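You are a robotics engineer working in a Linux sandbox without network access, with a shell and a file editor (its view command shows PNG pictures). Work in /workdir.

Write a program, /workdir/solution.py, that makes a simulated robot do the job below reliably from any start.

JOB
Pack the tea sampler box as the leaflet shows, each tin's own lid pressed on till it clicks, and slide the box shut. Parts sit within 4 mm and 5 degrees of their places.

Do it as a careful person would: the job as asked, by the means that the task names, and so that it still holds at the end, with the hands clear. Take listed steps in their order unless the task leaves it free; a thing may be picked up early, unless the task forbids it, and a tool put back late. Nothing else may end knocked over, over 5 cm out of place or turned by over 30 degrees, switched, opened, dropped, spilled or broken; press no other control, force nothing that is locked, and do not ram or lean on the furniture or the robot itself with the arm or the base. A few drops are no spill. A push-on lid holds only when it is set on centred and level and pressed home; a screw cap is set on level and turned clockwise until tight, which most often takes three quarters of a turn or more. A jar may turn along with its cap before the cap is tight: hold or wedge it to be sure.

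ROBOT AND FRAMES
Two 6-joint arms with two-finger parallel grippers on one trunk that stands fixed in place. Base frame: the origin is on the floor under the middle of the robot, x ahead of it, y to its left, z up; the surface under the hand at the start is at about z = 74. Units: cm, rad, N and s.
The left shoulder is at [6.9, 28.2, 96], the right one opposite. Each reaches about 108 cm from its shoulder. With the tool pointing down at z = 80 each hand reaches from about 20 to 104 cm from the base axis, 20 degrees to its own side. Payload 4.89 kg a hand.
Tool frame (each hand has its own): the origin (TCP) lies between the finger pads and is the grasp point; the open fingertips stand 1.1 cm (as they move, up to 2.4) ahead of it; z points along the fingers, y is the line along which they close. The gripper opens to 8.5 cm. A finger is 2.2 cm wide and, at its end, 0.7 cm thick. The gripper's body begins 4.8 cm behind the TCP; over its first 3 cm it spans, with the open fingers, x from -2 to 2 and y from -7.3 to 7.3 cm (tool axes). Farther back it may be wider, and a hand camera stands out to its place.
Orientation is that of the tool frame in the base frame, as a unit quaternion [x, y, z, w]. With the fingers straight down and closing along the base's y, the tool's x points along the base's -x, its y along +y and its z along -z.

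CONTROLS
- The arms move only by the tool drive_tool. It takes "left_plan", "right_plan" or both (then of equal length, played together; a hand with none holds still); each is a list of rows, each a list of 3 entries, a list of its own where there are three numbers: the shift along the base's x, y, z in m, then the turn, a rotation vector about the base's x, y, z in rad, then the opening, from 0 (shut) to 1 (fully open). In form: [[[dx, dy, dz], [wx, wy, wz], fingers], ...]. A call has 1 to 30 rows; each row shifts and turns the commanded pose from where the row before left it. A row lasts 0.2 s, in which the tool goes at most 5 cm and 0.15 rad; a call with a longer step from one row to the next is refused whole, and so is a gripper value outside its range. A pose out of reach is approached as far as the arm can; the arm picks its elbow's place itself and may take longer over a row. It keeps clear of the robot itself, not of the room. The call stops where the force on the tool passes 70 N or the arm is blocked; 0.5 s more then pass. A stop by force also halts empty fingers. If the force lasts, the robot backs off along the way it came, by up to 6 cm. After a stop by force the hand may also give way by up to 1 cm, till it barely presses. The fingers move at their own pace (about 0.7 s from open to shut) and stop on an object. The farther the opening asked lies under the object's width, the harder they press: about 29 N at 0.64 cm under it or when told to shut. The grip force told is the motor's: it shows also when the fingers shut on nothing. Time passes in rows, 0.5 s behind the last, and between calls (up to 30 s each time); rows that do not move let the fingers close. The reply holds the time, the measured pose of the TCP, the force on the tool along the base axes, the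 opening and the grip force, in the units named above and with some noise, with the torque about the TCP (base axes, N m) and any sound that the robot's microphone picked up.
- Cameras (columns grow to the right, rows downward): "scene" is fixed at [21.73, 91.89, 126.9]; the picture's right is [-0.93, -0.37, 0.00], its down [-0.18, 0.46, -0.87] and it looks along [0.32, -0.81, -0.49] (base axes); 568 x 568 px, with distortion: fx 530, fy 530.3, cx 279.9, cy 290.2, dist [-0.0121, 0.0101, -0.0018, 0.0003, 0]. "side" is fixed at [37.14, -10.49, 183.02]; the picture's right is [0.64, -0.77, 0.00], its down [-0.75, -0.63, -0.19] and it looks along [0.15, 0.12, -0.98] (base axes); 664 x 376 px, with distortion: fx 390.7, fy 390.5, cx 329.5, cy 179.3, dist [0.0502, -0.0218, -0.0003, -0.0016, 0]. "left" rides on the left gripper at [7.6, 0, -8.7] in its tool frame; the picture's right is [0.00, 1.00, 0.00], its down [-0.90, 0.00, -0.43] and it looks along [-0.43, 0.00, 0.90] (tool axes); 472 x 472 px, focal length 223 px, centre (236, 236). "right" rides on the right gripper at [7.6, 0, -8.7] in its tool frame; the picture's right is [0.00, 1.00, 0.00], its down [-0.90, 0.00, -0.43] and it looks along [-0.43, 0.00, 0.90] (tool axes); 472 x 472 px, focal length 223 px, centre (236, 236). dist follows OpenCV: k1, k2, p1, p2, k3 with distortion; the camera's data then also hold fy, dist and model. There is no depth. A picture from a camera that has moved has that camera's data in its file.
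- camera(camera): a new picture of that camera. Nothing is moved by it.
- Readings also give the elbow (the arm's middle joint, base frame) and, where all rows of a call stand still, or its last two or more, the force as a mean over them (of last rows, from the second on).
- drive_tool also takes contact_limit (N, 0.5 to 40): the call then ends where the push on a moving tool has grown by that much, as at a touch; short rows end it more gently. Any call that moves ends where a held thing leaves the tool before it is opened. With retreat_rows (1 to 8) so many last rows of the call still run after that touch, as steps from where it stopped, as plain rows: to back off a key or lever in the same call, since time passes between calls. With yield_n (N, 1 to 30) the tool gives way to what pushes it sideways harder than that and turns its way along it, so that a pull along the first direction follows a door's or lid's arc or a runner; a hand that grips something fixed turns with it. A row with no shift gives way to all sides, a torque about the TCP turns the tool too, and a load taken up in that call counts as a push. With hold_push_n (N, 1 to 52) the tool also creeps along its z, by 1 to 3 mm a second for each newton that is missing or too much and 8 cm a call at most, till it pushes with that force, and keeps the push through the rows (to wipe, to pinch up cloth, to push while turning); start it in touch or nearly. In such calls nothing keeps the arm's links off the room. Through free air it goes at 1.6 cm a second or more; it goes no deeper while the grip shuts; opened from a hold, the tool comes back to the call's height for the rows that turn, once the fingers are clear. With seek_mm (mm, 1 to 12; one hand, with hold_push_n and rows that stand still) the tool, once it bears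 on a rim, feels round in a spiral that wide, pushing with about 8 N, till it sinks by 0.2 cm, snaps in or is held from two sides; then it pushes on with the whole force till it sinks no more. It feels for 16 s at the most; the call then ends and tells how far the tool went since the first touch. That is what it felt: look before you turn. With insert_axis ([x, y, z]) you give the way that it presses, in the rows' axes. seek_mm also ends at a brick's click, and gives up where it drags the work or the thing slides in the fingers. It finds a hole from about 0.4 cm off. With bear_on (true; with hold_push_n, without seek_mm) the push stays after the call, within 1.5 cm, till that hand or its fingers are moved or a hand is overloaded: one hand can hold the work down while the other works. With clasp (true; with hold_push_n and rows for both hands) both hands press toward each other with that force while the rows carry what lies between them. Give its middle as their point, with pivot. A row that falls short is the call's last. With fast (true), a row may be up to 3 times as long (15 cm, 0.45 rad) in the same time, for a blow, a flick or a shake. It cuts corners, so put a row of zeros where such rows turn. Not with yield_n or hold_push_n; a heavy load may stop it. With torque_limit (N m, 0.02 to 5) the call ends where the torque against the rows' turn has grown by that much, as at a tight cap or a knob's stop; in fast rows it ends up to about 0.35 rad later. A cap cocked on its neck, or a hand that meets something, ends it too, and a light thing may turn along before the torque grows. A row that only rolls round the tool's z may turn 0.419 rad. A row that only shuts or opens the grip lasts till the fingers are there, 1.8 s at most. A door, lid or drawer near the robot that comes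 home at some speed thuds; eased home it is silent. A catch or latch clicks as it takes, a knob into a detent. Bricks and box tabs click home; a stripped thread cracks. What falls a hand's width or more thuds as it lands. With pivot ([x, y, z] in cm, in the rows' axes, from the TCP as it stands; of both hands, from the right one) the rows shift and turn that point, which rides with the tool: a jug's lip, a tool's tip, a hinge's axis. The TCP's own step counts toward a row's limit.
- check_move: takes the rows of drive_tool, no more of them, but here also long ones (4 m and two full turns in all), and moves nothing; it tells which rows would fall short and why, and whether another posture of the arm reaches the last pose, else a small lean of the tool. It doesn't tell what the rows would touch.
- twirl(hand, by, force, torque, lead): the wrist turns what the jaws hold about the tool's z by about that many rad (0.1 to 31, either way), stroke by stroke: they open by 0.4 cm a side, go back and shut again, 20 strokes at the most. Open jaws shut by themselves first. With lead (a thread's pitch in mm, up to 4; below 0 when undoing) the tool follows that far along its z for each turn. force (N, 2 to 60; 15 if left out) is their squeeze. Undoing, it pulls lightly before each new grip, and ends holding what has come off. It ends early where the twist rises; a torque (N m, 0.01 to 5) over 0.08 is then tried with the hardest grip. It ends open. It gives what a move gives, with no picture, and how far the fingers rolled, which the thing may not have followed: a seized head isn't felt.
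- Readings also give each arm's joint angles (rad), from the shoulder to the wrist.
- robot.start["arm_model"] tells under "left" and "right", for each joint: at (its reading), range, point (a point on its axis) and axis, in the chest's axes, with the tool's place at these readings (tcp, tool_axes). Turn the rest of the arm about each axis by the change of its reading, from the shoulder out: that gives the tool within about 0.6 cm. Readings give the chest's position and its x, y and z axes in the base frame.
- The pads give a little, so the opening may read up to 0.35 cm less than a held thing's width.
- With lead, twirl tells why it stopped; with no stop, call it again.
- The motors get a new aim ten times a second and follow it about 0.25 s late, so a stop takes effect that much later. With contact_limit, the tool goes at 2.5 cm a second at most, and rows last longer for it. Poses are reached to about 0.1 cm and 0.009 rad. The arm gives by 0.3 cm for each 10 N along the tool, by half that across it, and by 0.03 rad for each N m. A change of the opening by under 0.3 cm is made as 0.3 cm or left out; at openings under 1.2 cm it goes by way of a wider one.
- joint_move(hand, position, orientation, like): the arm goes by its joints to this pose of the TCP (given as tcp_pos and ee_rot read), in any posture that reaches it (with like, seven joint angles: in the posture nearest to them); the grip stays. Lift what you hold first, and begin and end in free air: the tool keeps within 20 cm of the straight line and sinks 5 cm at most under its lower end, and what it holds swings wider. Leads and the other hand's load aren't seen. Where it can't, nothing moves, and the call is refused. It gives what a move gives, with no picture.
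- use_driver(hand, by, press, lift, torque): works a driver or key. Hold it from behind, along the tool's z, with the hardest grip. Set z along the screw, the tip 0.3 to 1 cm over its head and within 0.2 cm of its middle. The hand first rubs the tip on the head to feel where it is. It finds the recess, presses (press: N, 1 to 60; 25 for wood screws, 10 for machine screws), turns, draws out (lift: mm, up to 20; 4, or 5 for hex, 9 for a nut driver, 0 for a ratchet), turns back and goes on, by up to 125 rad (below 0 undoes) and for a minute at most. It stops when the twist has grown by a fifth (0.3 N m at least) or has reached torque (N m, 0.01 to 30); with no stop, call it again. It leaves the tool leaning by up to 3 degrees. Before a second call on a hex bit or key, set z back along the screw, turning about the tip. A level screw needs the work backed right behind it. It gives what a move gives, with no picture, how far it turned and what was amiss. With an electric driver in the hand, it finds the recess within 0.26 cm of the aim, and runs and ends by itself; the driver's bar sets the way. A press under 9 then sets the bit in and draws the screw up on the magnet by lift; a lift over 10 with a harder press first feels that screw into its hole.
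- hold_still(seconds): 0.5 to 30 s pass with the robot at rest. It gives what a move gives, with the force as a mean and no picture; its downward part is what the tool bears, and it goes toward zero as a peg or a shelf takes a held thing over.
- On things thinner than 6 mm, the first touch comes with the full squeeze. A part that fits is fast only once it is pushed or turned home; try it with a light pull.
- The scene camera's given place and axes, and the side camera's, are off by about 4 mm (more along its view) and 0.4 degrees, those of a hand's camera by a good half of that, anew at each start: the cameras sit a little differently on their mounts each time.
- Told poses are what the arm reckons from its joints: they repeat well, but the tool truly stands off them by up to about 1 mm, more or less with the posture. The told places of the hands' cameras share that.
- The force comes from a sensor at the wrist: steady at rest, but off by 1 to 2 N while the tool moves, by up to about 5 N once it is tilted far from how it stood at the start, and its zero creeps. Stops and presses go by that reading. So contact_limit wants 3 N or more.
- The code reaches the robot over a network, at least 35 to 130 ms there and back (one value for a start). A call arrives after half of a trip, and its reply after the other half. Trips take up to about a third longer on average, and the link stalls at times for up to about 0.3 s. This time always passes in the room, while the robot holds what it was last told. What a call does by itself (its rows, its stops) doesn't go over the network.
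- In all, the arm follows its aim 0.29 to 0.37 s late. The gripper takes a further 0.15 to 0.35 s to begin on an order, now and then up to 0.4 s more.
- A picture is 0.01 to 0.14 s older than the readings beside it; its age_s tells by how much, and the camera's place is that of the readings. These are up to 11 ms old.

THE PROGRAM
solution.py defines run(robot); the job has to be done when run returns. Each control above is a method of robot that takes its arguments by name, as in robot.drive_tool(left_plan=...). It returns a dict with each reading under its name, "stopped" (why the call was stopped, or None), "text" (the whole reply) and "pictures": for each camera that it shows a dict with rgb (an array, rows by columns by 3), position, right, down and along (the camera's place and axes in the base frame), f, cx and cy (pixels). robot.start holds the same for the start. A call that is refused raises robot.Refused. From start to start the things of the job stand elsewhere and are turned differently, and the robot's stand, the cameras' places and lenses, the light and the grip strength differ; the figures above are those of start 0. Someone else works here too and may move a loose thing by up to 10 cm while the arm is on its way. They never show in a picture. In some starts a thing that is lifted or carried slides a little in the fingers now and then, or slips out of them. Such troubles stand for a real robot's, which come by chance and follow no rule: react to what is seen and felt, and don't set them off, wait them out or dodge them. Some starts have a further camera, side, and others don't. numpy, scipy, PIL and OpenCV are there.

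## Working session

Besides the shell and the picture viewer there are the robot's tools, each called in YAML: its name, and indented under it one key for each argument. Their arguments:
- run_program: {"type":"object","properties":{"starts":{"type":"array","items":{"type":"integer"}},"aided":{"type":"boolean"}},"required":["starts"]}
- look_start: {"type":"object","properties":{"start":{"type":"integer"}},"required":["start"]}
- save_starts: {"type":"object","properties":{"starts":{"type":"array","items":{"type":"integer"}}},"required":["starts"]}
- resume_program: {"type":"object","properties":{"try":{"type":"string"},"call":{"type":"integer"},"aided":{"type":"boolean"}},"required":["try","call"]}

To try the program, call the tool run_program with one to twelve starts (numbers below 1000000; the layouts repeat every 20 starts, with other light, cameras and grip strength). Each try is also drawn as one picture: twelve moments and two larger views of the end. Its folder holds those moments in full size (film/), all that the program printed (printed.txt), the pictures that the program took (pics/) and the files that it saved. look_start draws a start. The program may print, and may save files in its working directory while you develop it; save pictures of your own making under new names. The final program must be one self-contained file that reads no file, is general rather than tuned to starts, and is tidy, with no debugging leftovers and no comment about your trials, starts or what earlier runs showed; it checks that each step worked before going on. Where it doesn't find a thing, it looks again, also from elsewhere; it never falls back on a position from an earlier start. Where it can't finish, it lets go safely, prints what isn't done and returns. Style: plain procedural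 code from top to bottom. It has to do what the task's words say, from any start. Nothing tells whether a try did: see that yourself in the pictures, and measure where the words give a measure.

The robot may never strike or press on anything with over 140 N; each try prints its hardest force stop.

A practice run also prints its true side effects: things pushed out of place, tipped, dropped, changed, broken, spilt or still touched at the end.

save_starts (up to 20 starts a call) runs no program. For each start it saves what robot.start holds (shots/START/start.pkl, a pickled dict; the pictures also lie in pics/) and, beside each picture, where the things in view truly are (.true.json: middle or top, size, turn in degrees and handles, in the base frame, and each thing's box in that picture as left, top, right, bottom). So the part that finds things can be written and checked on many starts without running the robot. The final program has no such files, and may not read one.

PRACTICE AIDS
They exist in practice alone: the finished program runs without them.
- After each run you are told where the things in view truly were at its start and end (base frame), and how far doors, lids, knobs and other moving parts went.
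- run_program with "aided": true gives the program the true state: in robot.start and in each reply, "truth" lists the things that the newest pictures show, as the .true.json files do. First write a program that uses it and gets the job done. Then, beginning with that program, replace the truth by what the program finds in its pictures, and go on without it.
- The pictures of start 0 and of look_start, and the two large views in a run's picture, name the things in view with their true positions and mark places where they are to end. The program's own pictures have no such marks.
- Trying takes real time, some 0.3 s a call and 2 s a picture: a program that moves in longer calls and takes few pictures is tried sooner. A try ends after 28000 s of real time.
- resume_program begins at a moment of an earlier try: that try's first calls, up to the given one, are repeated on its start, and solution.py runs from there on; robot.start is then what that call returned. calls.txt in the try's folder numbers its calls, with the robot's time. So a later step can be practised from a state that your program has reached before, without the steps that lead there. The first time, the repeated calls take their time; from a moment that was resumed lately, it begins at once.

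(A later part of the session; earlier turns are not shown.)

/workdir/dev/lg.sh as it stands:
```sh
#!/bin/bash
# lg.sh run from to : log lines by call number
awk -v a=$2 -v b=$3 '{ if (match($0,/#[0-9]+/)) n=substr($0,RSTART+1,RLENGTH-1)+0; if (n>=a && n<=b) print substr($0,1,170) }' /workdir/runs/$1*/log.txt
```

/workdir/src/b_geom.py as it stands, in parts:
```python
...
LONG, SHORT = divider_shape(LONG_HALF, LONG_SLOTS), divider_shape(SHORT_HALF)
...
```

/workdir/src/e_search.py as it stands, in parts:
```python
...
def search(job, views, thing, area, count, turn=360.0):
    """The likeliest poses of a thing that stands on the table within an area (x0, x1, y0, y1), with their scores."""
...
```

run_program:
  starts: [53,54,55,56,58,59]
  aided: true

```text
start 53: the program ran to its end; ended at 2077 s after 1228 calls; force stops 0; side effects: none; picture: runs/043_start53/film.png
truly, at the start (base frame, cm): sampler box middle [70.5, 5.3, 77.1], turned -92.0 degrees; long divider middle [65.5, -26.2, 76.4], turned -89.0 degrees; short divider middle [53.5, -26.4, 76.4], turned -89.0 degrees; short divider middle [57.5, -26.3, 76.4], turned -89.0 degrees; short divider middle [61.5, -26.2, 76.4], turned -89.0 degrees; rooibos tin middle [70.1, 27.5, 75.9], turned -174.0 degrees; mint tin middle [85.0, 48.7, 75.9], turned -145.0 degrees; hibiscus tin middle [84.0, 36.1, 75.9], turned -70.0 degrees; blue pea tin middle [66.1, 37.7, 75.9], turned -96.0 degrees; fennel tin middle [81.6, 9.8, 75.9], turned -79.0 degrees; cacao tin middle [51.0, 30.8, 75.9], turned -64.0 degrees; caddy scoop middle [81.1, -18.5, 74.9], turned 69.0 degrees; sliding lid middle [53.2, 1.4, 74.9], turned -89.0 degrees; rooibos lid middle [74.8, 36.2, 74.6], turned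 69.0 degrees; mint lid middle [59.3, 22.3, 74.6], turned -154.0 degrees; hibiscus lid middle [55.0, 44.7, 74.6], turned 50.0 degrees
truly, at the end (base frame, cm): sampler box middle [70.3, 5.8, 77.1], turned -91.0 degrees; long divider middle [70.4, 7.5, 76.4], turned -91.0 degrees; short divider middle [70.2, -0.5, 76.4], turned 179.0 degrees; short divider middle [70.3, 5.3, 76.4], turned 179.0 degrees; short divider middle [70.5, 11.1, 76.4], turned 179.0 degrees; rooibos tin middle [73.4, 14.1, 76.5], turned -130.0 degrees; mint tin middle [73.3, 8.3, 76.5], turned -146.0 degrees; hibiscus tin middle [73.0, 2.2, 76.5], turned -71.0 degrees; blue pea tin middle [67.6, 14.0, 76.5], turned -142.0 degrees; fennel tin middle [67.5, 8.4, 76.5], turned -81.0 degrees; cacao tin middle [67.5, 2.5, 76.5], turned -64.0 degrees; caddy scoop middle [69.8, -3.5, 75.5], turned -91.0 degrees; sliding lid middle [70.4, 5.6, 80.1], turned -91.0 degrees; rooibos lid middle [73.4, 14.1, 78.2], turned 112.0 degrees; mint lid middle [73.3, 8.3, 78.2], turned -155.0 degrees; hibiscus lid middle [73.0, 2.2, 78.2], turned 47.0 degrees
Trying again: the cacao cap slipped out of the fingers.
Trying again: the scoop slipped out of the fingers.
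Trying again: the fingers missed the scoop.
Trying again: the fingers missed the scoop.
Trying again: the fingers missed the scoop.
Trying again: the fingers missed the scoop.
Trying again: the fingers missed the scoop.
Trying again: the fingers missed the scoop.
Trying again: the fingers cannot get at the scoop.
Trying again: the fingers cannot get at the scoop.
Trying again: the fingers cannot get at the scoop.
Trying again: the fingers cannot get at the scoop.
Trying again: the fingers cannot get at the scoop.
SKIPPED scoop cannot pack the scoop
Trying again: the sliding lid slipped out of the fingers.
The box is packed and shut.
calls 1228 clock 2077.3
off: cadoop 0.35

start 54: the program ran to its end; ended at 1729 s after 1171 calls; force stops 0; side effects: none; picture: runs/043_start54/film.png
truly, at the start (base frame, cm): sampler box middle [61.6, -10.9, 77.1], turned -85.0 degrees; long divider middle [55.0, -39.0, 76.4], turned -81.0 degrees; short divider middle [43.2, -40.9, 76.4], turned -81.0 degrees; short divider middle [47.1, -40.3, 76.4], turned -81.0 degrees; short divider middle [51.1, -39.6, 76.4], turned -81.0 degrees; rooibos tin middle [70.2, 10.7, 75.9], turned 72.0 degrees; mint tin middle [49.7, 19.4, 75.9], turned 9.0 degrees; hibiscus tin middle [51.7, 6.4, 75.9], turned 111.0 degrees; blue pea tin middle [66.7, 33.0, 75.9], turned -137.0 degrees; fennel tin middle [48.2, 28.5, 75.9], turned -6.0 degrees; cacao tin middle [61.3, 9.4, 75.9], turned -162.0 degrees; caddy scoop middle [56.4, -26.7, 74.9], turned -87.0 degrees; sliding lid middle [45.6, -10.0, 74.9], turned 88.0 degrees; rooibos lid middle [47.0, 39.6, 74.6], turned -73.0 degrees; mint lid middle [43.6, 7.5, 74.6], turned -90.0 degrees; hibiscus lid middle [41.0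, 20.4, 74.6], turned 128.0 degrees
truly, at the end (base frame, cm): sampler box middle [68.4, -34.6, 77.1], turned -114.0 degrees; long divider middle [69.1, -33.1, 76.4], turned -113.0 degrees; short divider middle [65.9, -40.4, 76.4], turned -24.0 degrees; short divider middle [68.2, -35.1, 76.4], turned -24.0 degrees; short divider middle [70.5, -29.8, 76.4], turned -24.0 degrees; rooibos tin middle [74.3, -28.2, 76.5], turned 56.0 degrees; mint tin middle [72.1, -33.6, 76.5], turned -15.0 degrees; hibiscus tin middle [69.8, -38.9, 76.5], turned 22.0 degrees; blue pea tin middle [69.1, -26.0, 76.5], turned 135.0 degrees; fennel tin middle [66.7, -31.3, 76.5], turned -113.0 degrees; cacao tin middle [64.5, -36.6, 76.5], turned 175.0 degrees; caddy scoop middle [56.4, -26.7, 74.9], turned -87.0 degrees; sliding lid middle [45.6, -10.1, 74.9], turned 88.0 degrees; rooibos lid middle [61.0, -3.7, 74.6], turned 180.0 degrees; mint lid middle [43.6, 7.5, 74.6], turned -90.0 degrees; hibiscus lid middle [69.8, -38.9, 78.2], turned 14.0 degrees
Trying again: the box is not where it was.
Trying again: the rooibos tin slipped out of the fingers.
Trying again: the fingers missed the blue pea tin.
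Trying again: the fennel tin slipped out of the fingers.
Trying again: the hibiscus tin slipped out of the fingers.
Trying again: the rooibos cap slipped out of the fingers.
Trying again: the right hand cannot reach its goal.
Trying again: the rooibos cap slipped out of the fingers.
Trying again: the left hand cannot reach its goal.
Going on although the left hand cannot reach its goal.
Going on although the left hand cannot reach its goal.
Going on although the left hand cannot reach its goal.
Going on although the left hand cannot reach its goal.
SKIPPED rooibos cap the left hand cannot reach its goal
Trying again: the left hand cannot reach its goal.
Going on although the left hand cannot reach its goal.
Going on although the left hand cannot reach its goal.
Going on although the left hand cannot reach its goal.
SKIPPED blue pea cap the left hand cannot reach its goal
Trying again: the left hand cannot reach its goal.
Going on although the left hand cannot reach its goal.
Going on although the left hand cannot reach its goal.
Going on although the left hand cannot reach its goal.
SKIPPED mint cap the left hand cannot reach its goal
Trying again: the left hand cannot reach its goal.
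Going on although the left hand cannot reach its goal.
Going on although the left hand cannot reach its goal.
Going on although the left hand cannot reach its goal.
SKIPPED fennel cap the left hand cannot reach its goal
Trying again: the left hand cannot reach its goal.
Going on although the left hand cannot reach its goal.
Going on although the left hand cannot reach its goal.
Going on although the left hand cannot reach its goal.
SKIPPED cacao cap the left hand cannot reach its goal
Trying again: the left hand cannot reach its goal.
Going on although the left hand cannot reach its goal.
Going on although the left hand cannot reach its goal.
Going on although the left hand cannot reach its goal.
SKIPPED scoop the left hand cannot reach its goal
Trying again: the left hand cannot reach its goal.
Going on although the left hand cannot reach its goal.
Going on although the left hand cannot reach its goal.
Going on although the left hand cannot reach its goal.
SKIPPED sliding lid the left hand cannot reach its goal
Going on although the left hand cannot reach its goal.
The box is packed and shut.
calls 1171 clock 1729.4
off:

start 55: the program ran to its end; ended at 1026 s after 656 calls; force stops 0; side effects: none; picture: runs/043_start55/film.png
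truly, at the start (base frame, cm): sampler box middle [65.0, -12.0, 77.1], turned -86.0 degrees; long divider middle [63.6, -42.5, 76.4], turned -105.0 degrees; short divider middle [52.0, -39.4, 76.4], turned -105.0 degrees; short divider middle [55.9, -40.4, 76.4], turned -105.0 degrees; short divider middle [59.8, -41.4, 76.4], turned -105.0 degrees; rooibos tin middle [78.4, 13.8, 75.9], turned -129.0 degrees; mint tin middle [58.7, 14.5, 75.9], turned -112.0 degrees; hibiscus tin middle [70.0, 11.3, 75.9], turned -112.0 degrees; blue pea tin middle [66.5, 26.1, 75.9], turned 99.0 degrees; fennel tin middle [84.6, 24.3, 75.9], turned -127.0 degrees; cacao tin middle [79.8, -0.5, 75.9], turned -59.0 degrees; caddy scoop middle [70.7, -33.0, 74.9], turned 14.0 degrees; sliding lid middle [49.2, -15.3, 74.9], turned 87.0 degrees; rooibos lid middle [57.6, 29.0, 74.6], turned 83.0 degrees; mint lid middle [51.9, 4.6, 74.6], turned -57.0 degrees; hibiscus lid middle [50.2, 19.2, 74.6], turned 65.0 degrees
truly, at the end (base frame, cm): sampler box middle [64.9, -11.9, 77.1], turned -85.0 degrees; long divider middle [64.7, -10.2, 76.4], turned -85.0 degrees; short divider middle [65.4, -18.2, 76.4], turned -175.0 degrees; short divider middle [64.9, -12.4, 76.4], turned -175.0 degrees; short divider middle [64.4, -6.6, 76.4], turned -176.0 degrees; rooibos tin middle [67.2, -3.6, 76.5], turned -83.0 degrees; mint tin middle [67.6, -9.2, 76.5], turned -110.0 degrees; hibiscus tin middle [68.0, -15.0, 76.5], turned -108.0 degrees; blue pea tin middle [61.4, -3.9, 76.5], turned 61.0 degrees; fennel tin middle [61.9, -9.6, 76.5], turned -123.0 degrees; cacao tin middle [62.4, -15.6, 76.5], turned -57.0 degrees; caddy scoop middle [70.7, -33.0, 74.9], turned 14.0 degrees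; sliding lid middle [49.2, -15.3, 74.9], turned 87.0 degrees; rooibos lid middle [67.2, -3.6, 78.2], turned 129.0 degrees; mint lid middle [56.4, 13.8, 74.6], turned -28.0 degrees; hibiscus lid middle [50.2, 19.2, 74.6], turned 65.0 degrees
Trying again: the blue pea cap slipped out of the fingers.
Trying again: the mint cap slipped out of the fingers.
Trying again: the right hand cannot reach its goal.
Going on although the right hand cannot reach its goal.
SKIPPED mint cap the right hand cannot reach its goal
Trying again: the right hand cannot reach its goal.
Going on although the right hand was stopped: stopped in row 12 (right hand): the arm was blocked; the commanded pose is now the measured one.
Going on although the right hand cannot reach its goal.
Going on although the right hand cannot reach its goal.
SKIPPED fennel cap the right hand cannot reach its goal
Trying again: the right hand cannot reach its goal.
SKIPPED hibiscus cap the right hand cannot reach its goal
Trying again: the right hand cannot reach its goal.
SKIPPED cacao cap the right hand cannot reach its goal
Trying again: the right hand cannot reach its goal.
SKIPPED scoop the right hand cannot reach its goal
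Trying again: the right hand cannot reach its goal.
SKIPPED sliding lid the right hand cannot reach its goal
Going on although the right hand cannot reach its goal.
The box is packed and shut.
calls 656 clock 1025.6
off:

start 56: the program ran to its end; ended at 1386 s after 849 calls; force stops 0; side effects: none; picture: runs/043_start56/film.png
truly, at the start (base frame, cm): sampler box middle [60.1, 3.7, 77.1], turned -90.0 degrees; long divider middle [52.2, -22.7, 76.4], turned -81.0 degrees; short divider middle [40.4, -24.5, 76.4], turned -81.0 degrees; short divider middle [44.3, -23.9, 76.4], turned -81.0 degrees; short divider middle [48.3, -23.2, 76.4], turned -81.0 degrees; rooibos tin middle [62.7, 34.6, 75.9], turned -51.0 degrees; mint tin middle [77.1, 34.2, 75.9], turned -53.0 degrees; hibiscus tin middle [76.4, 43.9, 75.9], turned -64.0 degrees; blue pea tin middle [53.5, 44.6, 75.9], turned -91.0 degrees; fennel tin middle [57.9, 52.5, 75.9], turned -119.0 degrees; cacao tin middle [62.7, 26.2, 75.9], turned -73.0 degrees; caddy scoop middle [63.6, -20.6, 74.9], turned 113.0 degrees; sliding lid middle [42.0, 5.0, 74.9], turned -90.0 degrees; rooibos lid middle [49.2, 51.3, 74.6], turned 175.0 degrees; mint lid middle [41.3, 23.2, 74.6], turned -6.0 degrees; hibiscus lid middle [40.4, 40.8, 74.6], turned -160.0 degrees
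truly, at the end (base frame, cm): sampler box middle [60.2, 4.6, 77.1], turned -90.0 degrees; long divider middle [60.2, 6.3, 76.4], turned -91.0 degrees; short divider middle [60.2, -1.7, 76.4], turned 0.0 degrees; short divider middle [60.2, 4.1, 76.4], turned -1.0 degrees; short divider middle [60.3, 10.0, 76.4], turned -1.0 degrees; rooibos tin middle [63.3, 12.8, 76.5], turned -8.0 degrees; mint tin middle [63.2, 7.1, 76.5], turned -46.0 degrees; hibiscus tin middle [63.3, 1.1, 76.5], turned -29.0 degrees; blue pea tin middle [57.4, 12.9, 76.5], turned 152.0 degrees; fennel tin middle [57.3, 7.2, 76.5], turned -118.0 degrees; cacao tin middle [57.3, 1.2, 76.5], turned -74.0 degrees; caddy scoop middle [60.3, -4.8, 75.5], turned -88.0 degrees; sliding lid middle [60.3, 4.4, 80.1], turned -90.0 degrees; rooibos lid middle [63.3, 12.8, 78.2], turned -142.0 degrees; mint lid middle [63.2, 7.1, 78.2], turned -6.0 degrees; hibiscus lid middle [63.3, 1.1, 78.2], turned -155.0 degrees
Trying again: the blue pea tin slipped out of the fingers.
Trying again: the fingers missed the blue pea tin.
Trying again: the mint tin slipped out of the fingers.
Trying again: the hibiscus tin slipped out of the fingers.
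Trying again: the hibiscus cap slipped out of the fingers.
Trying again: the scoop slipped out of the fingers.
The box is packed and shut.
calls 849 clock 1386.4
off:

start 58: the program ran to its end; ended at 1096 s after 672 calls; force stops 0; side effects: none; picture: runs/043_start58/film.png
truly, at the start (base frame, cm): sampler box middle [57.3, -5.9, 77.1], turned 91.0 degrees; long divider middle [49.4, -35.5, 76.4], turned -90.0 degrees; short divider middle [37.4, -35.4, 76.4], turned -90.0 degrees; short divider middle [41.4, -35.4, 76.4], turned -90.0 degrees; short divider middle [45.4, -35.4, 76.4], turned -90.0 degrees; rooibos tin middle [49.5, 19.6, 75.9], turned -74.0 degrees; mint tin middle [83.7, 20.5, 75.9], turned 1.0 degrees; hibiscus tin middle [52.9, 38.5, 75.9], turned -84.0 degrees; blue pea tin middle [69.6, 4.5, 75.9], turned 114.0 degrees; fennel tin middle [37.4, 16.6, 75.9], turned -173.0 degrees; cacao tin middle [61.3, 18.0, 75.9], turned 163.0 degrees; caddy scoop middle [63.7, -26.3, 74.9], turned 81.0 degrees; sliding lid middle [39.5, -13.9, 74.9], turned 83.0 degrees; rooibos lid middle [54.5, 10.6, 74.6], turned -103.0 degrees; mint lid middle [35.5, 3.0, 74.6], turned -169.0 degrees; hibiscus lid middle [60.2, 28.5, 74.6], turned -106.0 degrees
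truly, at the end (base frame, cm): sampler box middle [57.2, -6.5, 77.1], turned 91.0 degrees; long divider middle [57.2, -8.3, 76.4], turned 91.0 degrees; short divider middle [57.0, -0.2, 76.4], turned 1.0 degrees; short divider middle [57.1, -6.0, 76.4], turned 1.0 degrees; short divider middle [57.2, -11.8, 76.4], turned 1.0 degrees; rooibos tin middle [54.5, -14.8, 76.5], turned -31.0 degrees; mint tin middle [54.5, -9.1, 76.5], turned 1.0 degrees; hibiscus tin middle [54.3, -3.1, 76.5], turned -80.0 degrees; blue pea tin middle [60.3, -14.7, 76.5], turned 75.0 degrees; fennel tin middle [60.1, -9.1, 76.5], turned -170.0 degrees; cacao tin middle [60.1, -3.1, 76.5], turned 164.0 degrees; caddy scoop middle [57.0, 2.8, 75.5], turned 91.0 degrees; sliding lid middle [57.2, -6.4, 80.1], turned 91.0 degrees; rooibos lid middle [54.5, -14.8, 78.2], turned 31.0 degrees; mint lid middle [54.5, -9.1, 78.2], turned -78.0 degrees; hibiscus lid middle [54.3, -3.1, 78.2], turned 176.0 degrees
Trying again: the hibiscus cap slipped out of the fingers.
Trying again: the scoop slipped out of the fingers.
Trying again: the sliding lid slipped out of the fingers.
The box is packed and shut.
calls 672 clock 1096.0
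off: fentin 0.25

start 59: the program ran to its end; ended at 1165 s after 722 calls; force stops 0; side effects: none; picture: runs/043_start59/film.png
truly, at the start (base frame, cm): sampler box middle [67.3, 0.5, 77.1], turned -83.0 degrees; long divider middle [59.5, -27.4, 76.4], turned -115.0 degrees; short divider middle [48.7, -22.1, 76.4], turned -115.0 degrees; short divider middle [52.3, -23.9, 76.4], turned -115.0 degrees; short divider middle [55.9, -25.6, 76.4], turned -115.0 degrees; rooibos tin middle [67.0, 27.3, 75.9], turned 12.0 degrees; mint tin middle [57.6, 28.5, 75.9], turned 58.0 degrees; hibiscus tin middle [54.0, 50.9, 75.9], turned -13.0 degrees; blue pea tin middle [69.1, 34.3, 75.9], turned -100.0 degrees; fennel tin middle [85.0, 21.1, 75.9], turned 57.0 degrees; cacao tin middle [48.4, 18.9, 75.9], turned -12.0 degrees; caddy scoop middle [70.8, -29.4, 74.9], turned -144.0 degrees; sliding lid middle [46.1, 0.1, 74.9], turned -97.0 degrees; rooibos lid middle [40.9, 45.2, 74.6], turned -68.0 degrees; mint lid middle [57.6, 40.2, 74.6], turned 113.0 degrees; hibiscus lid middle [45.5, 26.5, 74.6], turned 58.0 degrees
truly, at the end (base frame, cm): sampler box middle [67.3, 0.9, 77.1], turned -83.0 degrees; long divider middle [67.1, 2.6, 76.4], turned -83.0 degrees; short divider middle [68.1, -5.3, 76.4], turned -173.0 degrees; short divider middle [67.4, 0.4, 76.4], turned -173.0 degrees; short divider middle [66.6, 6.2, 76.4], turned -173.0 degrees; rooibos tin middle [69.3, 9.3, 76.5], turned 59.0 degrees; mint tin middle [70.1, 3.6, 76.5], turned 68.0 degrees; hibiscus tin middle [70.7, -2.1, 76.5], turned -4.0 degrees; blue pea tin middle [63.5, 8.9, 76.5], turned -134.0 degrees; fennel tin middle [64.2, 3.1, 76.5], turned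 65.0 degrees; cacao tin middle [64.9, -2.9, 76.5], turned -3.0 degrees; caddy scoop middle [68.4, -8.4, 75.5], turned -83.0 degrees; sliding lid middle [67.4, 0.8, 80.1], turned -83.0 degrees; rooibos lid middle [69.3, 9.3, 78.2], turned -19.0 degrees; mint lid middle [70.1, 3.6, 78.2], turned 120.0 degrees; hibiscus lid middle [70.7, -2.1, 78.2], turned 77.0 degrees
Trying again: the hibiscus cap slipped out of the fingers.
Trying again: the scoop slipped out of the fingers.
Trying again: the sliding lid slipped out of the fingers.
The box is packed and shut.
calls 722 clock 1164.8
off:
```

```bash
cd /workdir && grep -n "TROUBLE\|^#\|box \[" runs/043_start54/log.txt | cut -c1-150 | head -70; echo; grep -n "TROUBLE\|^#\|handover\|found\|pinches" runs/043_start55/log.txt | cut -c1-190 | sed -n '12,50p'
```

```text
1:#0 t=0 survey []
3:  box [ 61.53 -10.85  74.  ] -85.1 lost set()
4:#52 t=83 make_room_for_lid []
5:#52 t=83 pack ['long divider']
19:#75 t=119 pack ['first short divider']
34:#104 t=162 pack ['second short divider']
49:#128 t=201 pack ['third short divider']
82:  #179 TROUBLE in put_in: the box is not where it was
84:#183 t=280 relocate ['third short divider']
85:#183 t=280 survey []
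87:  box [ 68.55 -34.24  74.04] -113.8 lost {'third short divider'}
103:#261 t=396 pack ['rooibos tin']
109:  #268 TROUBLE in put_in: the rooibos tin slipped out of the fingers
110:#268 t=410 relocate ['rooibos tin']
111:#268 t=410 survey []
112:  box [ 68.37 -34.69  74.04] -113.4 lost set()
127:#340 t=522 pack ['blue pea tin']
130:#340 t=522 fetch_askew ['blue pea tin']
139:  #361 TROUBLE in fetch: the fingers missed the blue pea tin
140:#361 t=571 relocate ['blue pea tin']
141:#361 t=571 survey []
142:  box [ 68.37 -34.69  74.04] -113.4 lost set()
157:#432 t=682 pack ['mint tin']
170:#452 t=716 pack ['fennel tin']
176:  #462 TROUBLE in put_in: the fennel tin slipped out of the fingers
177:#462 t=737 relocate ['fennel tin']
178:#462 t=737 survey []
179:  box [ 68.36 -34.68  74.04] -113.4 lost set()
194:#533 t=848 pack ['hibiscus tin']
200:  #540 TROUBLE in put_in: the hibiscus tin slipped out of the fingers
201:#540 t=861 relocate ['hibiscus tin']
202:#540 t=861 survey []
203:  box [ 68.37 -34.69  74.04] -113.4 lost set()
218:#611 t=976 pack ['cacao tin']
231:#631 t=1010 pack ['rooibos cap']
237:  #641 TROUBLE in put_in: the rooibos cap slipped out of the fingers
238:#641 t=1035 relocate ['rooibos cap']
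239:#641 t=1035 survey []
240:  box [ 68.37 -34.68  74.04] -113.4 lost set()
244:#688 t=1097 fetch_askew ['rooibos cap']
250:  #703 TROUBLE in fetch_askew: the right hand cannot reach its goal
252:#707 t=1148 relocate ['rooibos cap']
253:#707 t=1148 survey []
254:  box [ 68.38 -34.68  74.04] -113.4 lost set()
259:#759 t=1215 fetch_askew ['rooibos cap']
266:  #766 TROUBLE in fetch_askew: the rooibos cap slipped out of the fingers
267:#766 t=1246 relocate ['rooibos cap']
268:#766 t=1246 survey []
269:  box [ 68.36 -34.68  74.04] -113.4 lost set()
274:#817 t=1313 fetch_askew ['rooibos cap']
285:  #840 TROUBLE in fetch_askew: the left hand cannot reach its goal
289:#850 t=1393 relocate ['rooibos cap']
290:#850 t=1393 survey []
291:  #886 TROUBLE in survey: the left hand cannot reach its goal
292:#886 t=1432 pack ['blue pea cap']
295:#886 t=1432 fetch_askew ['blue pea cap']
296:  #892 TROUBLE in fetch_askew: the left hand cannot reach its goal
297:#892 t=1439 relocate ['blue pea cap']
298:#892 t=1439 survey []
299:  #925 TROUBLE in survey: the left hand cannot reach its goal
300:#925 t=1470 pack ['mint cap']
301:  #931 TROUBLE in fetch: the left hand cannot reach its goal
302:#931 t=1476 relocate ['mint cap']
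303:#931 t=1476 survey []
304:  #964 TROUBLE in survey: the left hand cannot reach its goal
305:#964 t=1506 pack ['fennel cap']
306:  #970 TROUBLE in fetch: the left hand cannot reach its goal
307:#970 t=1512 relocate ['fennel cap']
308:#970 t=1512 survey []
309:  #1003 TROUBLE in survey: the left hand cannot reach its goal

130:#261 t=412 pack ['cacao tin']
143:#281 t=445 pack ['rooibos cap']
160:#307 t=488 pack ['blue pea cap']
167:  #314 TROUBLE in put_in: the blue pea cap slipped out of the fingers
168:#314 t=504 relocate ['blue pea cap']
169:#314 t=504 survey []
172:  #364 found 8s 0.26 base[64.77 10.82 74.61] box[-22.66   1.41   0.62] tilt 180 yaw -162
174:  #391 found 8s 0.30 base[64.81 10.78 74.6 ] box[-22.61   1.45   0.6 ] tilt 180 yaw -156
176:  #416 found 8s 0.27 base[64.79 10.75 74.61] box[-22.59   1.44   0.61] tilt 180 yaw 129
177:  pinches 91 0s best 1.63 w4.85
178:  pinches 89 0s best 1.65 w4.85
179:#416 t=649 fetch_askew ['blue pea cap']
180:  handover 2s ease 1.63 w4.85 pinch at [ 0.   -0.   -1.14] z [-0.  0.  1.] meet [64.   12.6  97.92]
201:#459 t=744 pack ['mint cap']
207:  #466 TROUBLE in put_in: the mint cap slipped out of the fingers
208:#466 t=760 relocate ['mint cap']
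209:#466 t=760 survey []
212:  #516 found 10s 0.56 base[76.98 -4.65 74.63] box[-6.17 12.62  0.62] tilt 180 yaw -18
213:  pinches 49 0s best 1.12 w4.85
214:  pinches 56 0s best 1.63 w4.85
215:#516 t=824 fetch_askew ['mint cap']
216:  handover 1s ease 1.63 w4.85 pinch at [ 0.    0.   -1.14] z [-0. -0.  1.] meet [60.    9.4  97.94]
226:  #539 TROUBLE in fetch_askew: the right hand cannot reach its goal
230:#549 t=902 relocate ['mint cap']
231:#549 t=902 survey []
232:  #555 TROUBLE in survey: the right hand cannot reach its goal
233:#555 t=908 pack ['fennel cap']
234:  #561 TROUBLE in fetch: the right hand cannot reach its goal
235:#561 t=922 relocate ['fennel cap']
236:#561 t=922 survey []
239:  #602 TROUBLE in relocate: the right hand cannot reach its goal
240:#602 t=973 pack ['hibiscus cap']
241:  #608 TROUBLE in fetch: the right hand cannot reach its goal
242:#608 t=979 relocate ['hibiscus cap']
243:#608 t=979 survey []
244:  #614 TROUBLE in survey: the right hand cannot reach its goal
245:#614 t=985 pack ['cacao cap']
246:  #620 TROUBLE in fetch: the right hand cannot reach its goal
247:#620 t=990 relocate ['cacao cap']
```

View /workdir/runs/043_start54/film.png

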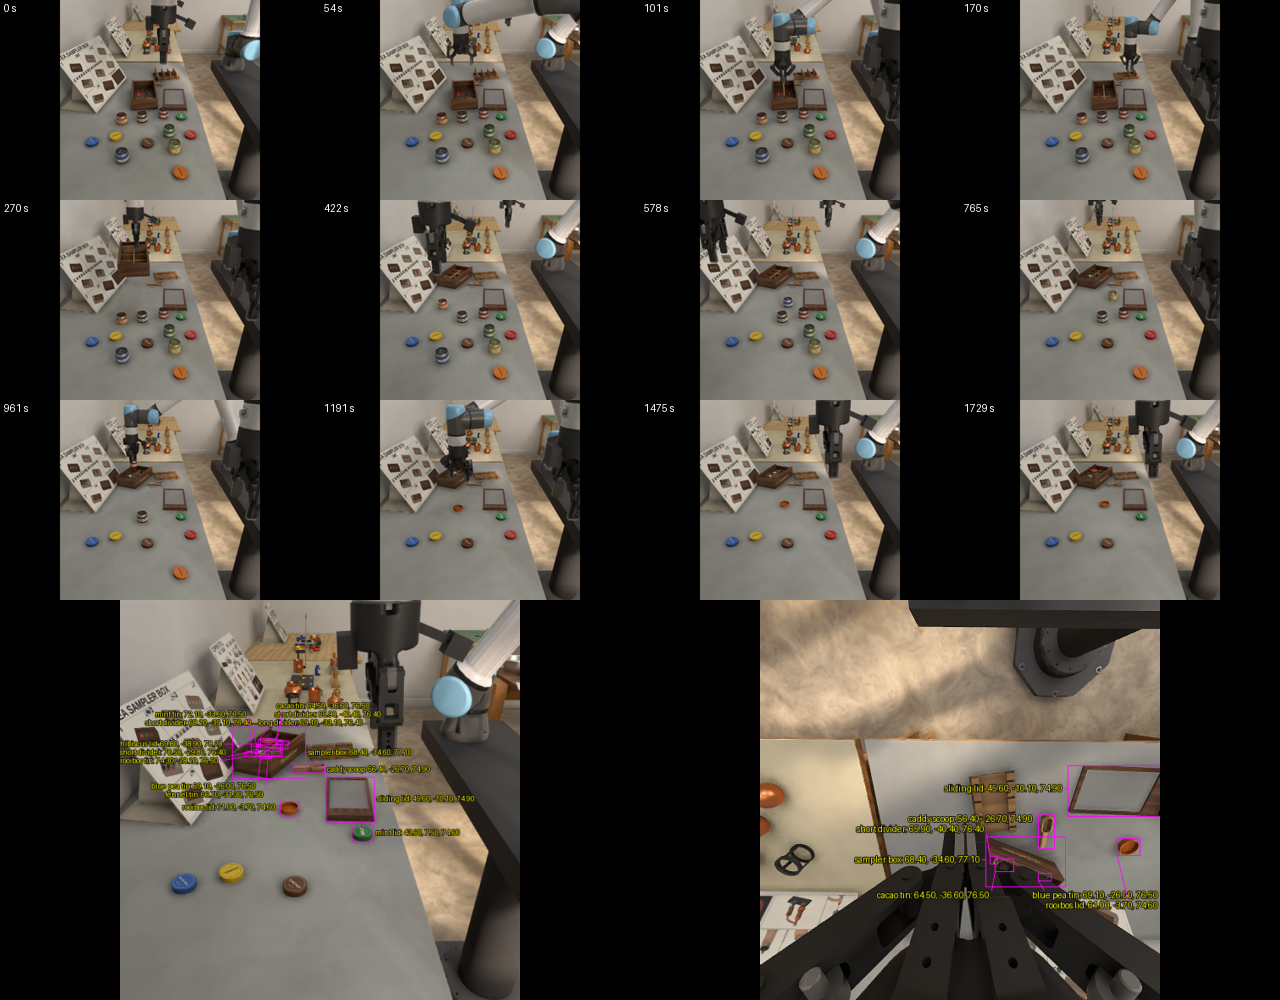

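```bash
cd /workdir && dev/lg.sh 043_start54 104 200; echo ......; dev/lg.sh 043_start54 686 708;  dev/lg.sh 043_start54 757 767; dev/lg.sh 043_start54 815 852
```

```text
  #104 refind_box FILLED_BOX 0.98 [ 0.03 -0.07  0.    0.    0.    0.11]
  #104 look_over SHORT 0.89 [ 0.    0.02 -0.01  0.05  0.25  0.37]
#104 t=162 pack ['second short divider']
  #106 spot SHORT 0.98 [0.02 0.09 0.   0.   0.   0.1 ]
  #107 r lim 6.0 box[ 26.29 -17.19   7.08] F[ 0.2 -0.2 -0.1] w1.87  
  #109 r lim 5.0 box[ 26.27 -17.22   5.04] F[ 0.  -0.2  0. ] w1.87  
  #110 r fingers -0.40 -> 0.4 grip 36.5
  #111 r lim 10.0 box[ 26.27 -17.2    6.6 ] F[-0.1  0.5 -0.8] w0.4  
  #114 measure_grip SHORT 1.00 [-0.02  0.    0.02  0.    0.71 -0.  ]
  #114 measure_grip SHORT 0.96 [ 0.06  0.    0.   -0.    0.   -0.  ]
  #114 refind_box FILLED_BOX 0.92 [-0.    0.02  0.    0.    0.   -0.08]
  #116 r lim 4.0 box[ 1.05 -1.72  9.02] F[ 0.   0.2 -0.4] w0.4  
  #117 r lim 6.0 box[ 0.42 -1.72  9.01] F[ 0.  -0.2 -0.5] w0.4  
  #120 r lim 6.0 box[ 0.5  -1.77  5.06] F[-0.2  0.1  0.8] w0.4 row 15 (right hand): TOUCH 
  #125 TRUE short divider0.5 (-0.10 -0.03 z2.4 t0 y90)
  #128 refind_box FILLED_BOX 0.94 [ 0.01 -0.06  0.    0.    0.    0.07]
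  #128 look_over SHORT 0.88 [ 0.    0.02  0.06 -0.08  0.04  0.22]
#128 t=201 pack ['third short divider']
  #130 spot SHORT 0.98 [0.11 0.09 0.   0.   0.   0.08]
  #131 r lim 6.0 box[ 26.71 -21.15   7.  ] F[0.1 0.  0.2] w1.87  
  #133 r lim 5.0 box[ 26.73 -21.14   5.03] F[-0.1 -0.4  0.3] w1.87  
  #134 r fingers -0.40 -> 0.4 grip 37.1
  #135 r lim 10.0 box[ 26.7  -21.16   6.6 ] F[ 0.   0.2 -0.5] w0.4  
  #138 measure_grip SHORT 1.00 [-0.25 -0.   -0.03 -0.01  3.09 -0.  ]
  #138 measure_grip SHORT 0.92 [ 0.06  0.    0.   -0.   -0.   -0.  ]
  #138 refind_box FILLED_BOX 0.96 [-0.02  0.06  0.    0.    0.   -0.07]
  #142 r lim 4.0 box[ 6.91 -1.66  9.01] F[0.2 0.2 0.1] w0.4  
  #143 r lim 6.0 box[ 6.33 -1.7   9.01] F[ 0.  -0.1  0.2] w0.4  
  #145 r lim 6.0 box[ 6.34 -1.71  7.75] F[-0.5  0.4 -1.4] w0.4 row 7 (right hand): TOUCH 
  #147 r lim 4.0 box[ 6.44 -1.69  8.4 ] F[ 0.6  0.4 -0.2] w0.4  
  #148 r lim 6.0 box[ 6.4  -1.69  7.52] F[ 0.2  0.6 -1.8] w0.4 row 6 (right hand): TOUCH 
  #150 r lim 4.0 box[ 6.23 -1.7   8.03] F[ 0.  -0.9 -1.2] w0.4  
  #151 r lim 6.0 box[ 6.24 -1.69  7.72] F[-0.5  0.  -1.2] w0.4 row 4 (right hand): TOUCH 
  #153 r lim 4.0 box[ 6.37 -1.59  8.2 ] F[-0.1  0.3 -2.1] w0.4  
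  #154 r lim 6.0 box[ 6.35 -1.61  7.78] F[-0.2  0.6 -1.6] w0.4 row 4 (right hand): TOUCH 
  #156 r lim 4.0 box[ 6.31 -1.83  8.5 ] F[ 1.5  0.1 -0.7] w0.4  
  #157 r lim 6.0 box[ 6.36 -1.84  7.93] F[-0.2 -0.1 -1.3] w0.4 row 5 (right hand): TOUCH 
  #159 r lim 4.0 box[ 6.45 -1.7   8.58] F[-1.   0.5 -0.6] w0.4  
  #160 r lim 6.0 box[ 6.43 -1.68  7.22] F[-0.2  0.3  0.3] w0.4 row 7 (right hand): TOUCH 
  #162 r lim 4.0 box[ 6.29 -1.8   7.66] F[ 0.3 -0.6 -1.7] w0.4  
  #163 r lim 6.0 box[ 6.29 -1.83  7.46] F[-0.2 -0.4 -1. ] w0.4 row 3 (right hand): TOUCH 
  #165 r lim 4.0 box[ 6.32 -1.71  8.  ] F[ 0.  -0.2 -1.3] w0.4  
  #166 r lim 6.0 box[ 6.33 -1.69  7.27] F[ 0.1  0.2 -2.1] w0.4 row 5 (right hand): TOUCH 
  #168 r lim 4.0 box[ 6.42 -1.8   7.82] F[ 0.2  0.1 -2.1] w0.4  
  #169 r lim 6.0 box[ 6.43 -1.75  6.44] F[-0.4 -0.1 -2. ] w0.4 row 7 (right hand): TOUCH 
  #173 TRUE short divider-5.3 (0.18 -0.05 z6.2 t8 y90)
  #173 measure_grip SHORT 0.58 [-0.2   0.03 -0.04 -0.05  1.36 -0.01]
  #173 measure_grip SHORT 0.71 [ 0.36  0.04 -0.02  0.03  1.13 -0.01]
  #173 measure_grip SHORT 0.35 [-0.17  0.    0.    0.   -0.   -0.  ]
  #173 refind_box FILLED_BOX 0.46 [ 0.12  0.01  0.    0.    0.   -0.14]
  #179 TROUBLE in put_in: the box is not where it was
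  #181 r lim 4.0 box[28.66  0.46  5.44] F[0.4 0.2 0.3] w0.4 row 5 (right hand): TOUCH 
#183 t=280 relocate ['third short divider']
#183 t=280 survey []
  #187 TRUE short divider6.3 (0.06 -0.02 z2.4 t0 y90); short divider0.5 (0.08 -0.07 z2.4 t0 y90); short divider-5.3 (0.06 -0.03 z2.4 t0 y90)
  box [ 68.55 -34.24  74.04] -113.8 lost {'third short divider'}
......
  #688 refind_box FILLED_BOX 0.88 [ 0.03  0.07  0.    0.    0.   -0.04]
  #688 found 9s 0.68 base[ 76.28 -18.4   74.73] box[-18.12   0.7    0.68] tilt 179 yaw 148
  pinches 3 0s best 0.74 w4.85
#688 t=1097 fetch_askew ['rooibos cap']
  handover 0s ease 0.74 w4.85 pinch at [ 0.02 -0.   -1.14] z [-0.01  0.    1.  ] meet [64.   -0.6  97.92]
  #690 r lim 6.0 box[-18.18   0.77   4.25] F[-0.3  0.   0.2] w5.33  
  #694 r lim 5.0 box[-18.06   0.79   2.35] F[-0.3  0.   0.4] w5.33  
  #695 r fingers 4.05 -> 4.81 grip 39.8
  #696 r lim 10.0 box[-18.07   0.76   3.81] F[-0.6  0.2  0.5] w4.81  
  #703 TROUBLE in fetch_askew: the right hand cannot reach its goal
  #705 r lim 4.0 box[-30.19 -17.91   2.37] F[-0.4  0.3  1.5] w4.81  
#707 t=1148 relocate ['rooibos cap']
#707 t=1148 survey []
  box [ 68.38 -34.68  74.04] -113.4 lost set()
  #759 refind_box FILLED_BOX 0.58 [-0.32 -0.22  0.    0.    0.   -0.18]
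  #759 found 11s 0.64 base[63.97  0.01 74.69] box[-29.72 -17.7    0.63] tilt 180 yaw 167
  pinches 92 0s best 1.65 w4.85
  pinches 88 0s best 1.63 w4.85
#759 t=1215 fetch_askew ['rooibos cap']
  handover 2s ease 1.63 w4.85 pinch at [ 0.    0.   -1.14] z [-0. -0.  1.] meet [64.   -0.6  97.99]
  #761 r lim 6.0 box[-29.76 -17.68   4.38] F[-0.7  0.3  0.1] w6.28  
  #763 r lim 5.0 box[-29.79 -17.68   2.31] F[-0.3  0.3  0. ] w6.28  
  #764 r fingers 4.05 -> 4.81 grip 40.0
  #765 r lim 10.0 box[-29.8  -17.72   3.82] F[-0.9  0.3 -0.2] w4.81  
  #766 r lim None box[-29.23 -17.48  13.27] F[-0.3 -0.4  0.7] w4.0 row 11 (right hand): the held thing left the tool thud
  #766 TROUBLE in fetch_askew: the rooibos cap slipped out of the fingers
#766 t=1246 relocate ['rooibos cap']
#766 t=1246 survey []
  box [ 68.36 -34.68  74.04] -113.4 lost set()
  #817 refind_box FILLED_BOX 0.67 [-0.07  0.07  0.    0.    0.   -0.27]
  #817 found 8s 0.69 base[63.71  1.76 74.66] box[-31.43 -18.98   0.62] tilt 180 yaw 27
  pinches 91 0s best 1.63 w4.85
  pinches 92 0s best 1.65 w4.85
#817 t=1313 fetch_askew ['rooibos cap']
  handover 2s ease 1.63 w4.85 pinch at [ 0.    0.   -1.14] z [-0. -0.  1.] meet [64.    0.6  97.98]
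  #819 l lim 6.0 box[-31.46 -18.96   4.44] F[ 0.3  0.3 -1.1] w6.32  
  #821 l lim 5.0 box[-31.44 -18.94   2.35] F[ 0.5  0.4 -0.9] w6.32  
  #822 l fingers 4.05 -> 4.84 grip 40.6
  #823 l lim 10.0 box[-31.43 -18.98   3.91] F[ 0.3  0.4 -1.2] w4.84  
  #828 r lim 6.0 box[-26.5  -15.81  24.39] F[ 0.2 -3.   4.2] w6.61  
  #830 r lim 5.0 box[-28.29 -16.54  24.41] F[ 0.5 -3.1  4.4] w6.61  
  #831 r fingers 4.05 -> 4.84 grip 40.6
  #831 r opened 4.05 -> 4.84 F[ 1.4 -3.5  5. ]
  #832 l opened 5.84 -> 5.83 F[3.4 5.6 5.3]
  #840 TROUBLE in fetch_askew: the left hand cannot reach its goal
  #847 r lim 4.0 box[-28.33 -16.56  12.42] F[ 0.1 -2.8  4.7] w4.84  
  #848 r lim 4.0 box[-28.41 -16.52  10.1 ] F[ 0.7 -2.2  5.2] w4.84 row 10 (right hand): the arm was blocked (hand on something outside) 
  #849 r opened 5.84 -> 5.83 F[ 0.1 -2.5  4.3]
#850 t=1393 relocate ['rooibos cap']
#850 t=1393 survey []
```

```bash
cd /workdir; sed -n '698,706p;832,842p' runs/043_start54/calls.txt | cut -c1-260
```

```text
698 1130.8 s drive_tool
699 1131.8 s drive_tool
700 1132.9 s drive_tool
701 1133.9 s drive_tool
702 1135.0 s drive_tool
703 1136.0 s drive_tool
704 1142.2 s drive_tool
705 1144.2 s drive_tool
706 1145.9 s drive_tool
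832 1362.2 s drive_tool
833 1364.0 s drive_tool
834 1365.1 s drive_tool
835 1366.6 s drive_tool
836 1367.6 s drive_tool
837 1368.7 s drive_tool
838 1369.7 s drive_tool
839 1370.8 s drive_tool
840 1371.7 s drive_tool
841 1375.0 s drive_tool
842 1376.0 s drive_tool
```

```bash
cd /workdir && python3 - <<'EOF'
import glob,re,numpy as np
rows=[]
for f in sorted(glob.glob('runs/0[1-4]*/log.txt')):
    L=open(f).read().split('\n')
    for i,l in enumerate(L):
        m=re.match(r'\s+#(\d+) measure_grip (SHORT|LONG) ([\d.]+) \[(.*)\]',l)
        if m and 'measure_grip' not in L[i-1]:
            d=[float(x) for x in m.group(4).split()]
            n=0;z=[]
            for k in L[i+1:i+40]:
                if 'look_over' in k or 'TROUBLE' in k or (k.startswith('#')) or ('measure_grip' in k and f'#{m.group(1)} ' not in k): break
                if 'TOUCH' in k: n+=1; z.append(float(re.search(r'box\[(.*?)\]',k).group(1).split()[2]))
            s2=re.match(r'\s+#(\d+) measure_grip (SHORT|LONG) ([\d.]+)',L[i+1])
            rows.append((f[5:16],int(m.group(1)),m.group(2),float(m.group(3)),float(s2.group(3)) if s2 else -1,d[0],d[2],d[4],n,z))
for kind in('SHORT','LONG'):
    R=[r for r in rows if r[2]==kind]; a=np.array([r[5:8] for r in R]); print(kind,len(R),'median',np.median(a,0),'mad',1.48*np.median(np.abs(a-np.median(a,0)),0), 'pitch pct',np.percentile(a[:,2],[1,5,25,50,75,95,99]).round(2))
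    for r in R:
        if abs(r[7])>1.7 or r[8]>1: print('  ',r)
EOF
```

```text
SHORT 176 median [-0.02  0.03  0.57] mad [0.074  0.0592 0.5328] pitch pct [-1.06 -0.55  0.03  0.57  0.84  2.41  3.9 ]
   ('012_start2/', 162, 'SHORT', 0.54, 1.0, -0.29, -0.08, 1.47, 9, [6.77, 6.79, 6.77, 6.76, 6.77, 6.77, 6.76, 6.76, 6.75])
   ('012_start2/', 197, 'SHORT', 1.0, 0.92, 0.08, 0.05, -1.38, 9, [6.75, 6.75, 6.74, 6.75, 6.73, 6.75, 6.7, 6.7, 6.72])
   ('012_start2/', 230, 'SHORT', 0.88, 0.83, 0.12, 0.06, -1.62, 9, [6.67, 6.69, 6.67, 6.7, 6.69, 6.68, 6.66, 6.66, 6.66])
   ('015_start0/', 82, 'SHORT', 0.92, -1, -0.25, 0.13, 3.89, 9, [5.2, 5.21, 5.2, 5.17, 5.19, 5.2, 5.2, 5.17, 5.18])
   ('015_start0/', 120, 'SHORT', 1.0, 1.0, -0.02, 0.03, 0.02, 9, [5.18, 5.17, 5.17, 5.19, 5.2, 5.19, 5.2, 5.2, 5.2])
   ('015_start0/', 153, 'SHORT', 1.0, 0.92, -0.02, 0.03, 0.17, 9, [5.18, 5.18, 5.18, 5.18, 5.2, 5.2, 5.18, 5.2, 5.18])
   ('015_start3/', 123, 'SHORT', 0.96, -1, -0.2, 0.07, 2.72, 1, [5.19])
   ('019_start51', 111, 'SHORT', 1.0, 1.0, 0.02, -0.05, -0.34, 8, [8.64, 8.55, 8.39, 8.69, 8.44, 8.32, 7.55, 5.7])
   ('020_start50', 114, 'SHORT', 0.85, 0.81, -0.2, 0.16, 2.47, 1, [5.18])
   ('020_start51', 87, 'SHORT', 0.96, 0.92, -0.17, -0.06, 2.8, 3, [7.79, 7.36, 5.46])
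   ('020_start51', 186, 'SHORT', 1.0, 1.0, -0.04, -0.01, 0.16, 4, [8.09, 7.99, 7.81, 5.39])
   ('025_start80', 140, 'SHORT', 1.0, 0.96, -0.21, 0.03, 3.29, 4, [8.1, 8.17, 7.26, 5.46])
   ('025_start84', 160, 'SHORT', 0.92, 0.96, -0.25, -0.02, 3.79, 1, [10.58])
   ('025_start84', 273, 'SHORT', 1.0, 1.0, -0.06, -0.02, 0.46, 4, [8.5, 8.16, 7.49, 5.39])
   ('025_start84', 379, 'SHORT', 0.96, 1.0, -0.22, -0.03, 2.24, 1, [5.27])
   ('025_start85', 191, 'SHORT', 1.0, 0.96, -0.16, -0.02, 3.91, 9, [8.38, 8.51, 8.5, 8.31, 8.3, 8.36, 8.46, 8.5, 8.33])
   ('025_start85', 228, 'SHORT', 1.0, 0.88, 0.02, -0.05, -0.38, 9, [8.4, 8.39, 8.35, 8.29, 8.09, 8.01, 8.09, 7.89, 7.54])
   ('025_start85', 265, 'SHORT', 1.0, 0.85, -0.02, -0.01, 2.14, 6, [7.81, 7.89, 7.42, 6.22, 6.43, 5.51])
   ('025_start85', 306, 'SHORT', 0.92, 0.92, -0.11, -0.04, 2.39, 9, [7.68, 7.66, 7.95, 7.67, 7.91, 7.35, 6.99, 6.58, 6.49])
   ('029_start44', 111, 'SHORT', 1.0, -1, -0.29, 0.05, 4.18, 1, [5.37])
   ('029_start49', 133, 'SHORT', 0.96, 0.96, -0.16, -0.06, 1.79, 1, [5.49])
   ('043_start54', 138, 'SHORT', 1.0, 0.92, -0.25, -0.03, 3.09, 9, [7.75, 7.52, 7.72, 7.78, 7.93, 7.22, 7.46, 7.27, 6.44])
LONG 57 median [ 0.04  0.01 -0.52] mad [0.074  0.074  0.5328] pitch pct [-2.32 -1.78 -0.83 -0.52 -0.02  0.64  1.74]
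   ('015_start3/', 61, 'LONG', 0.92, 0.94, -0.13, 0.08, 1.72, 1, [5.07])
   ('020_start50', 64, 'LONG', 0.91, 0.81, -0.0, -0.22, -1.76, 1, [5.56])
   ('020_start51', 61, 'LONG', 0.98, 0.83, 0.11, -0.33, -2.14, 1, [5.63])
   ('022_start62', 62, 'LONG', 0.96, -1, 0.13, -0.19, -2.54, 0, [])
   ('025_start82', 62, 'LONG', 0.86, 0.57, 0.17, -0.1, -1.85, 1, [5.08])
   ('025_start84', 135, 'LONG', 0.8, 0.55, -0.15, -0.02, 1.77, 1, [5.21])
   ('043_start56', 64, 'LONG', 0.94, 0.37, 0.1, 0.03, 0.31, 2, [6.7, 5.75])
```

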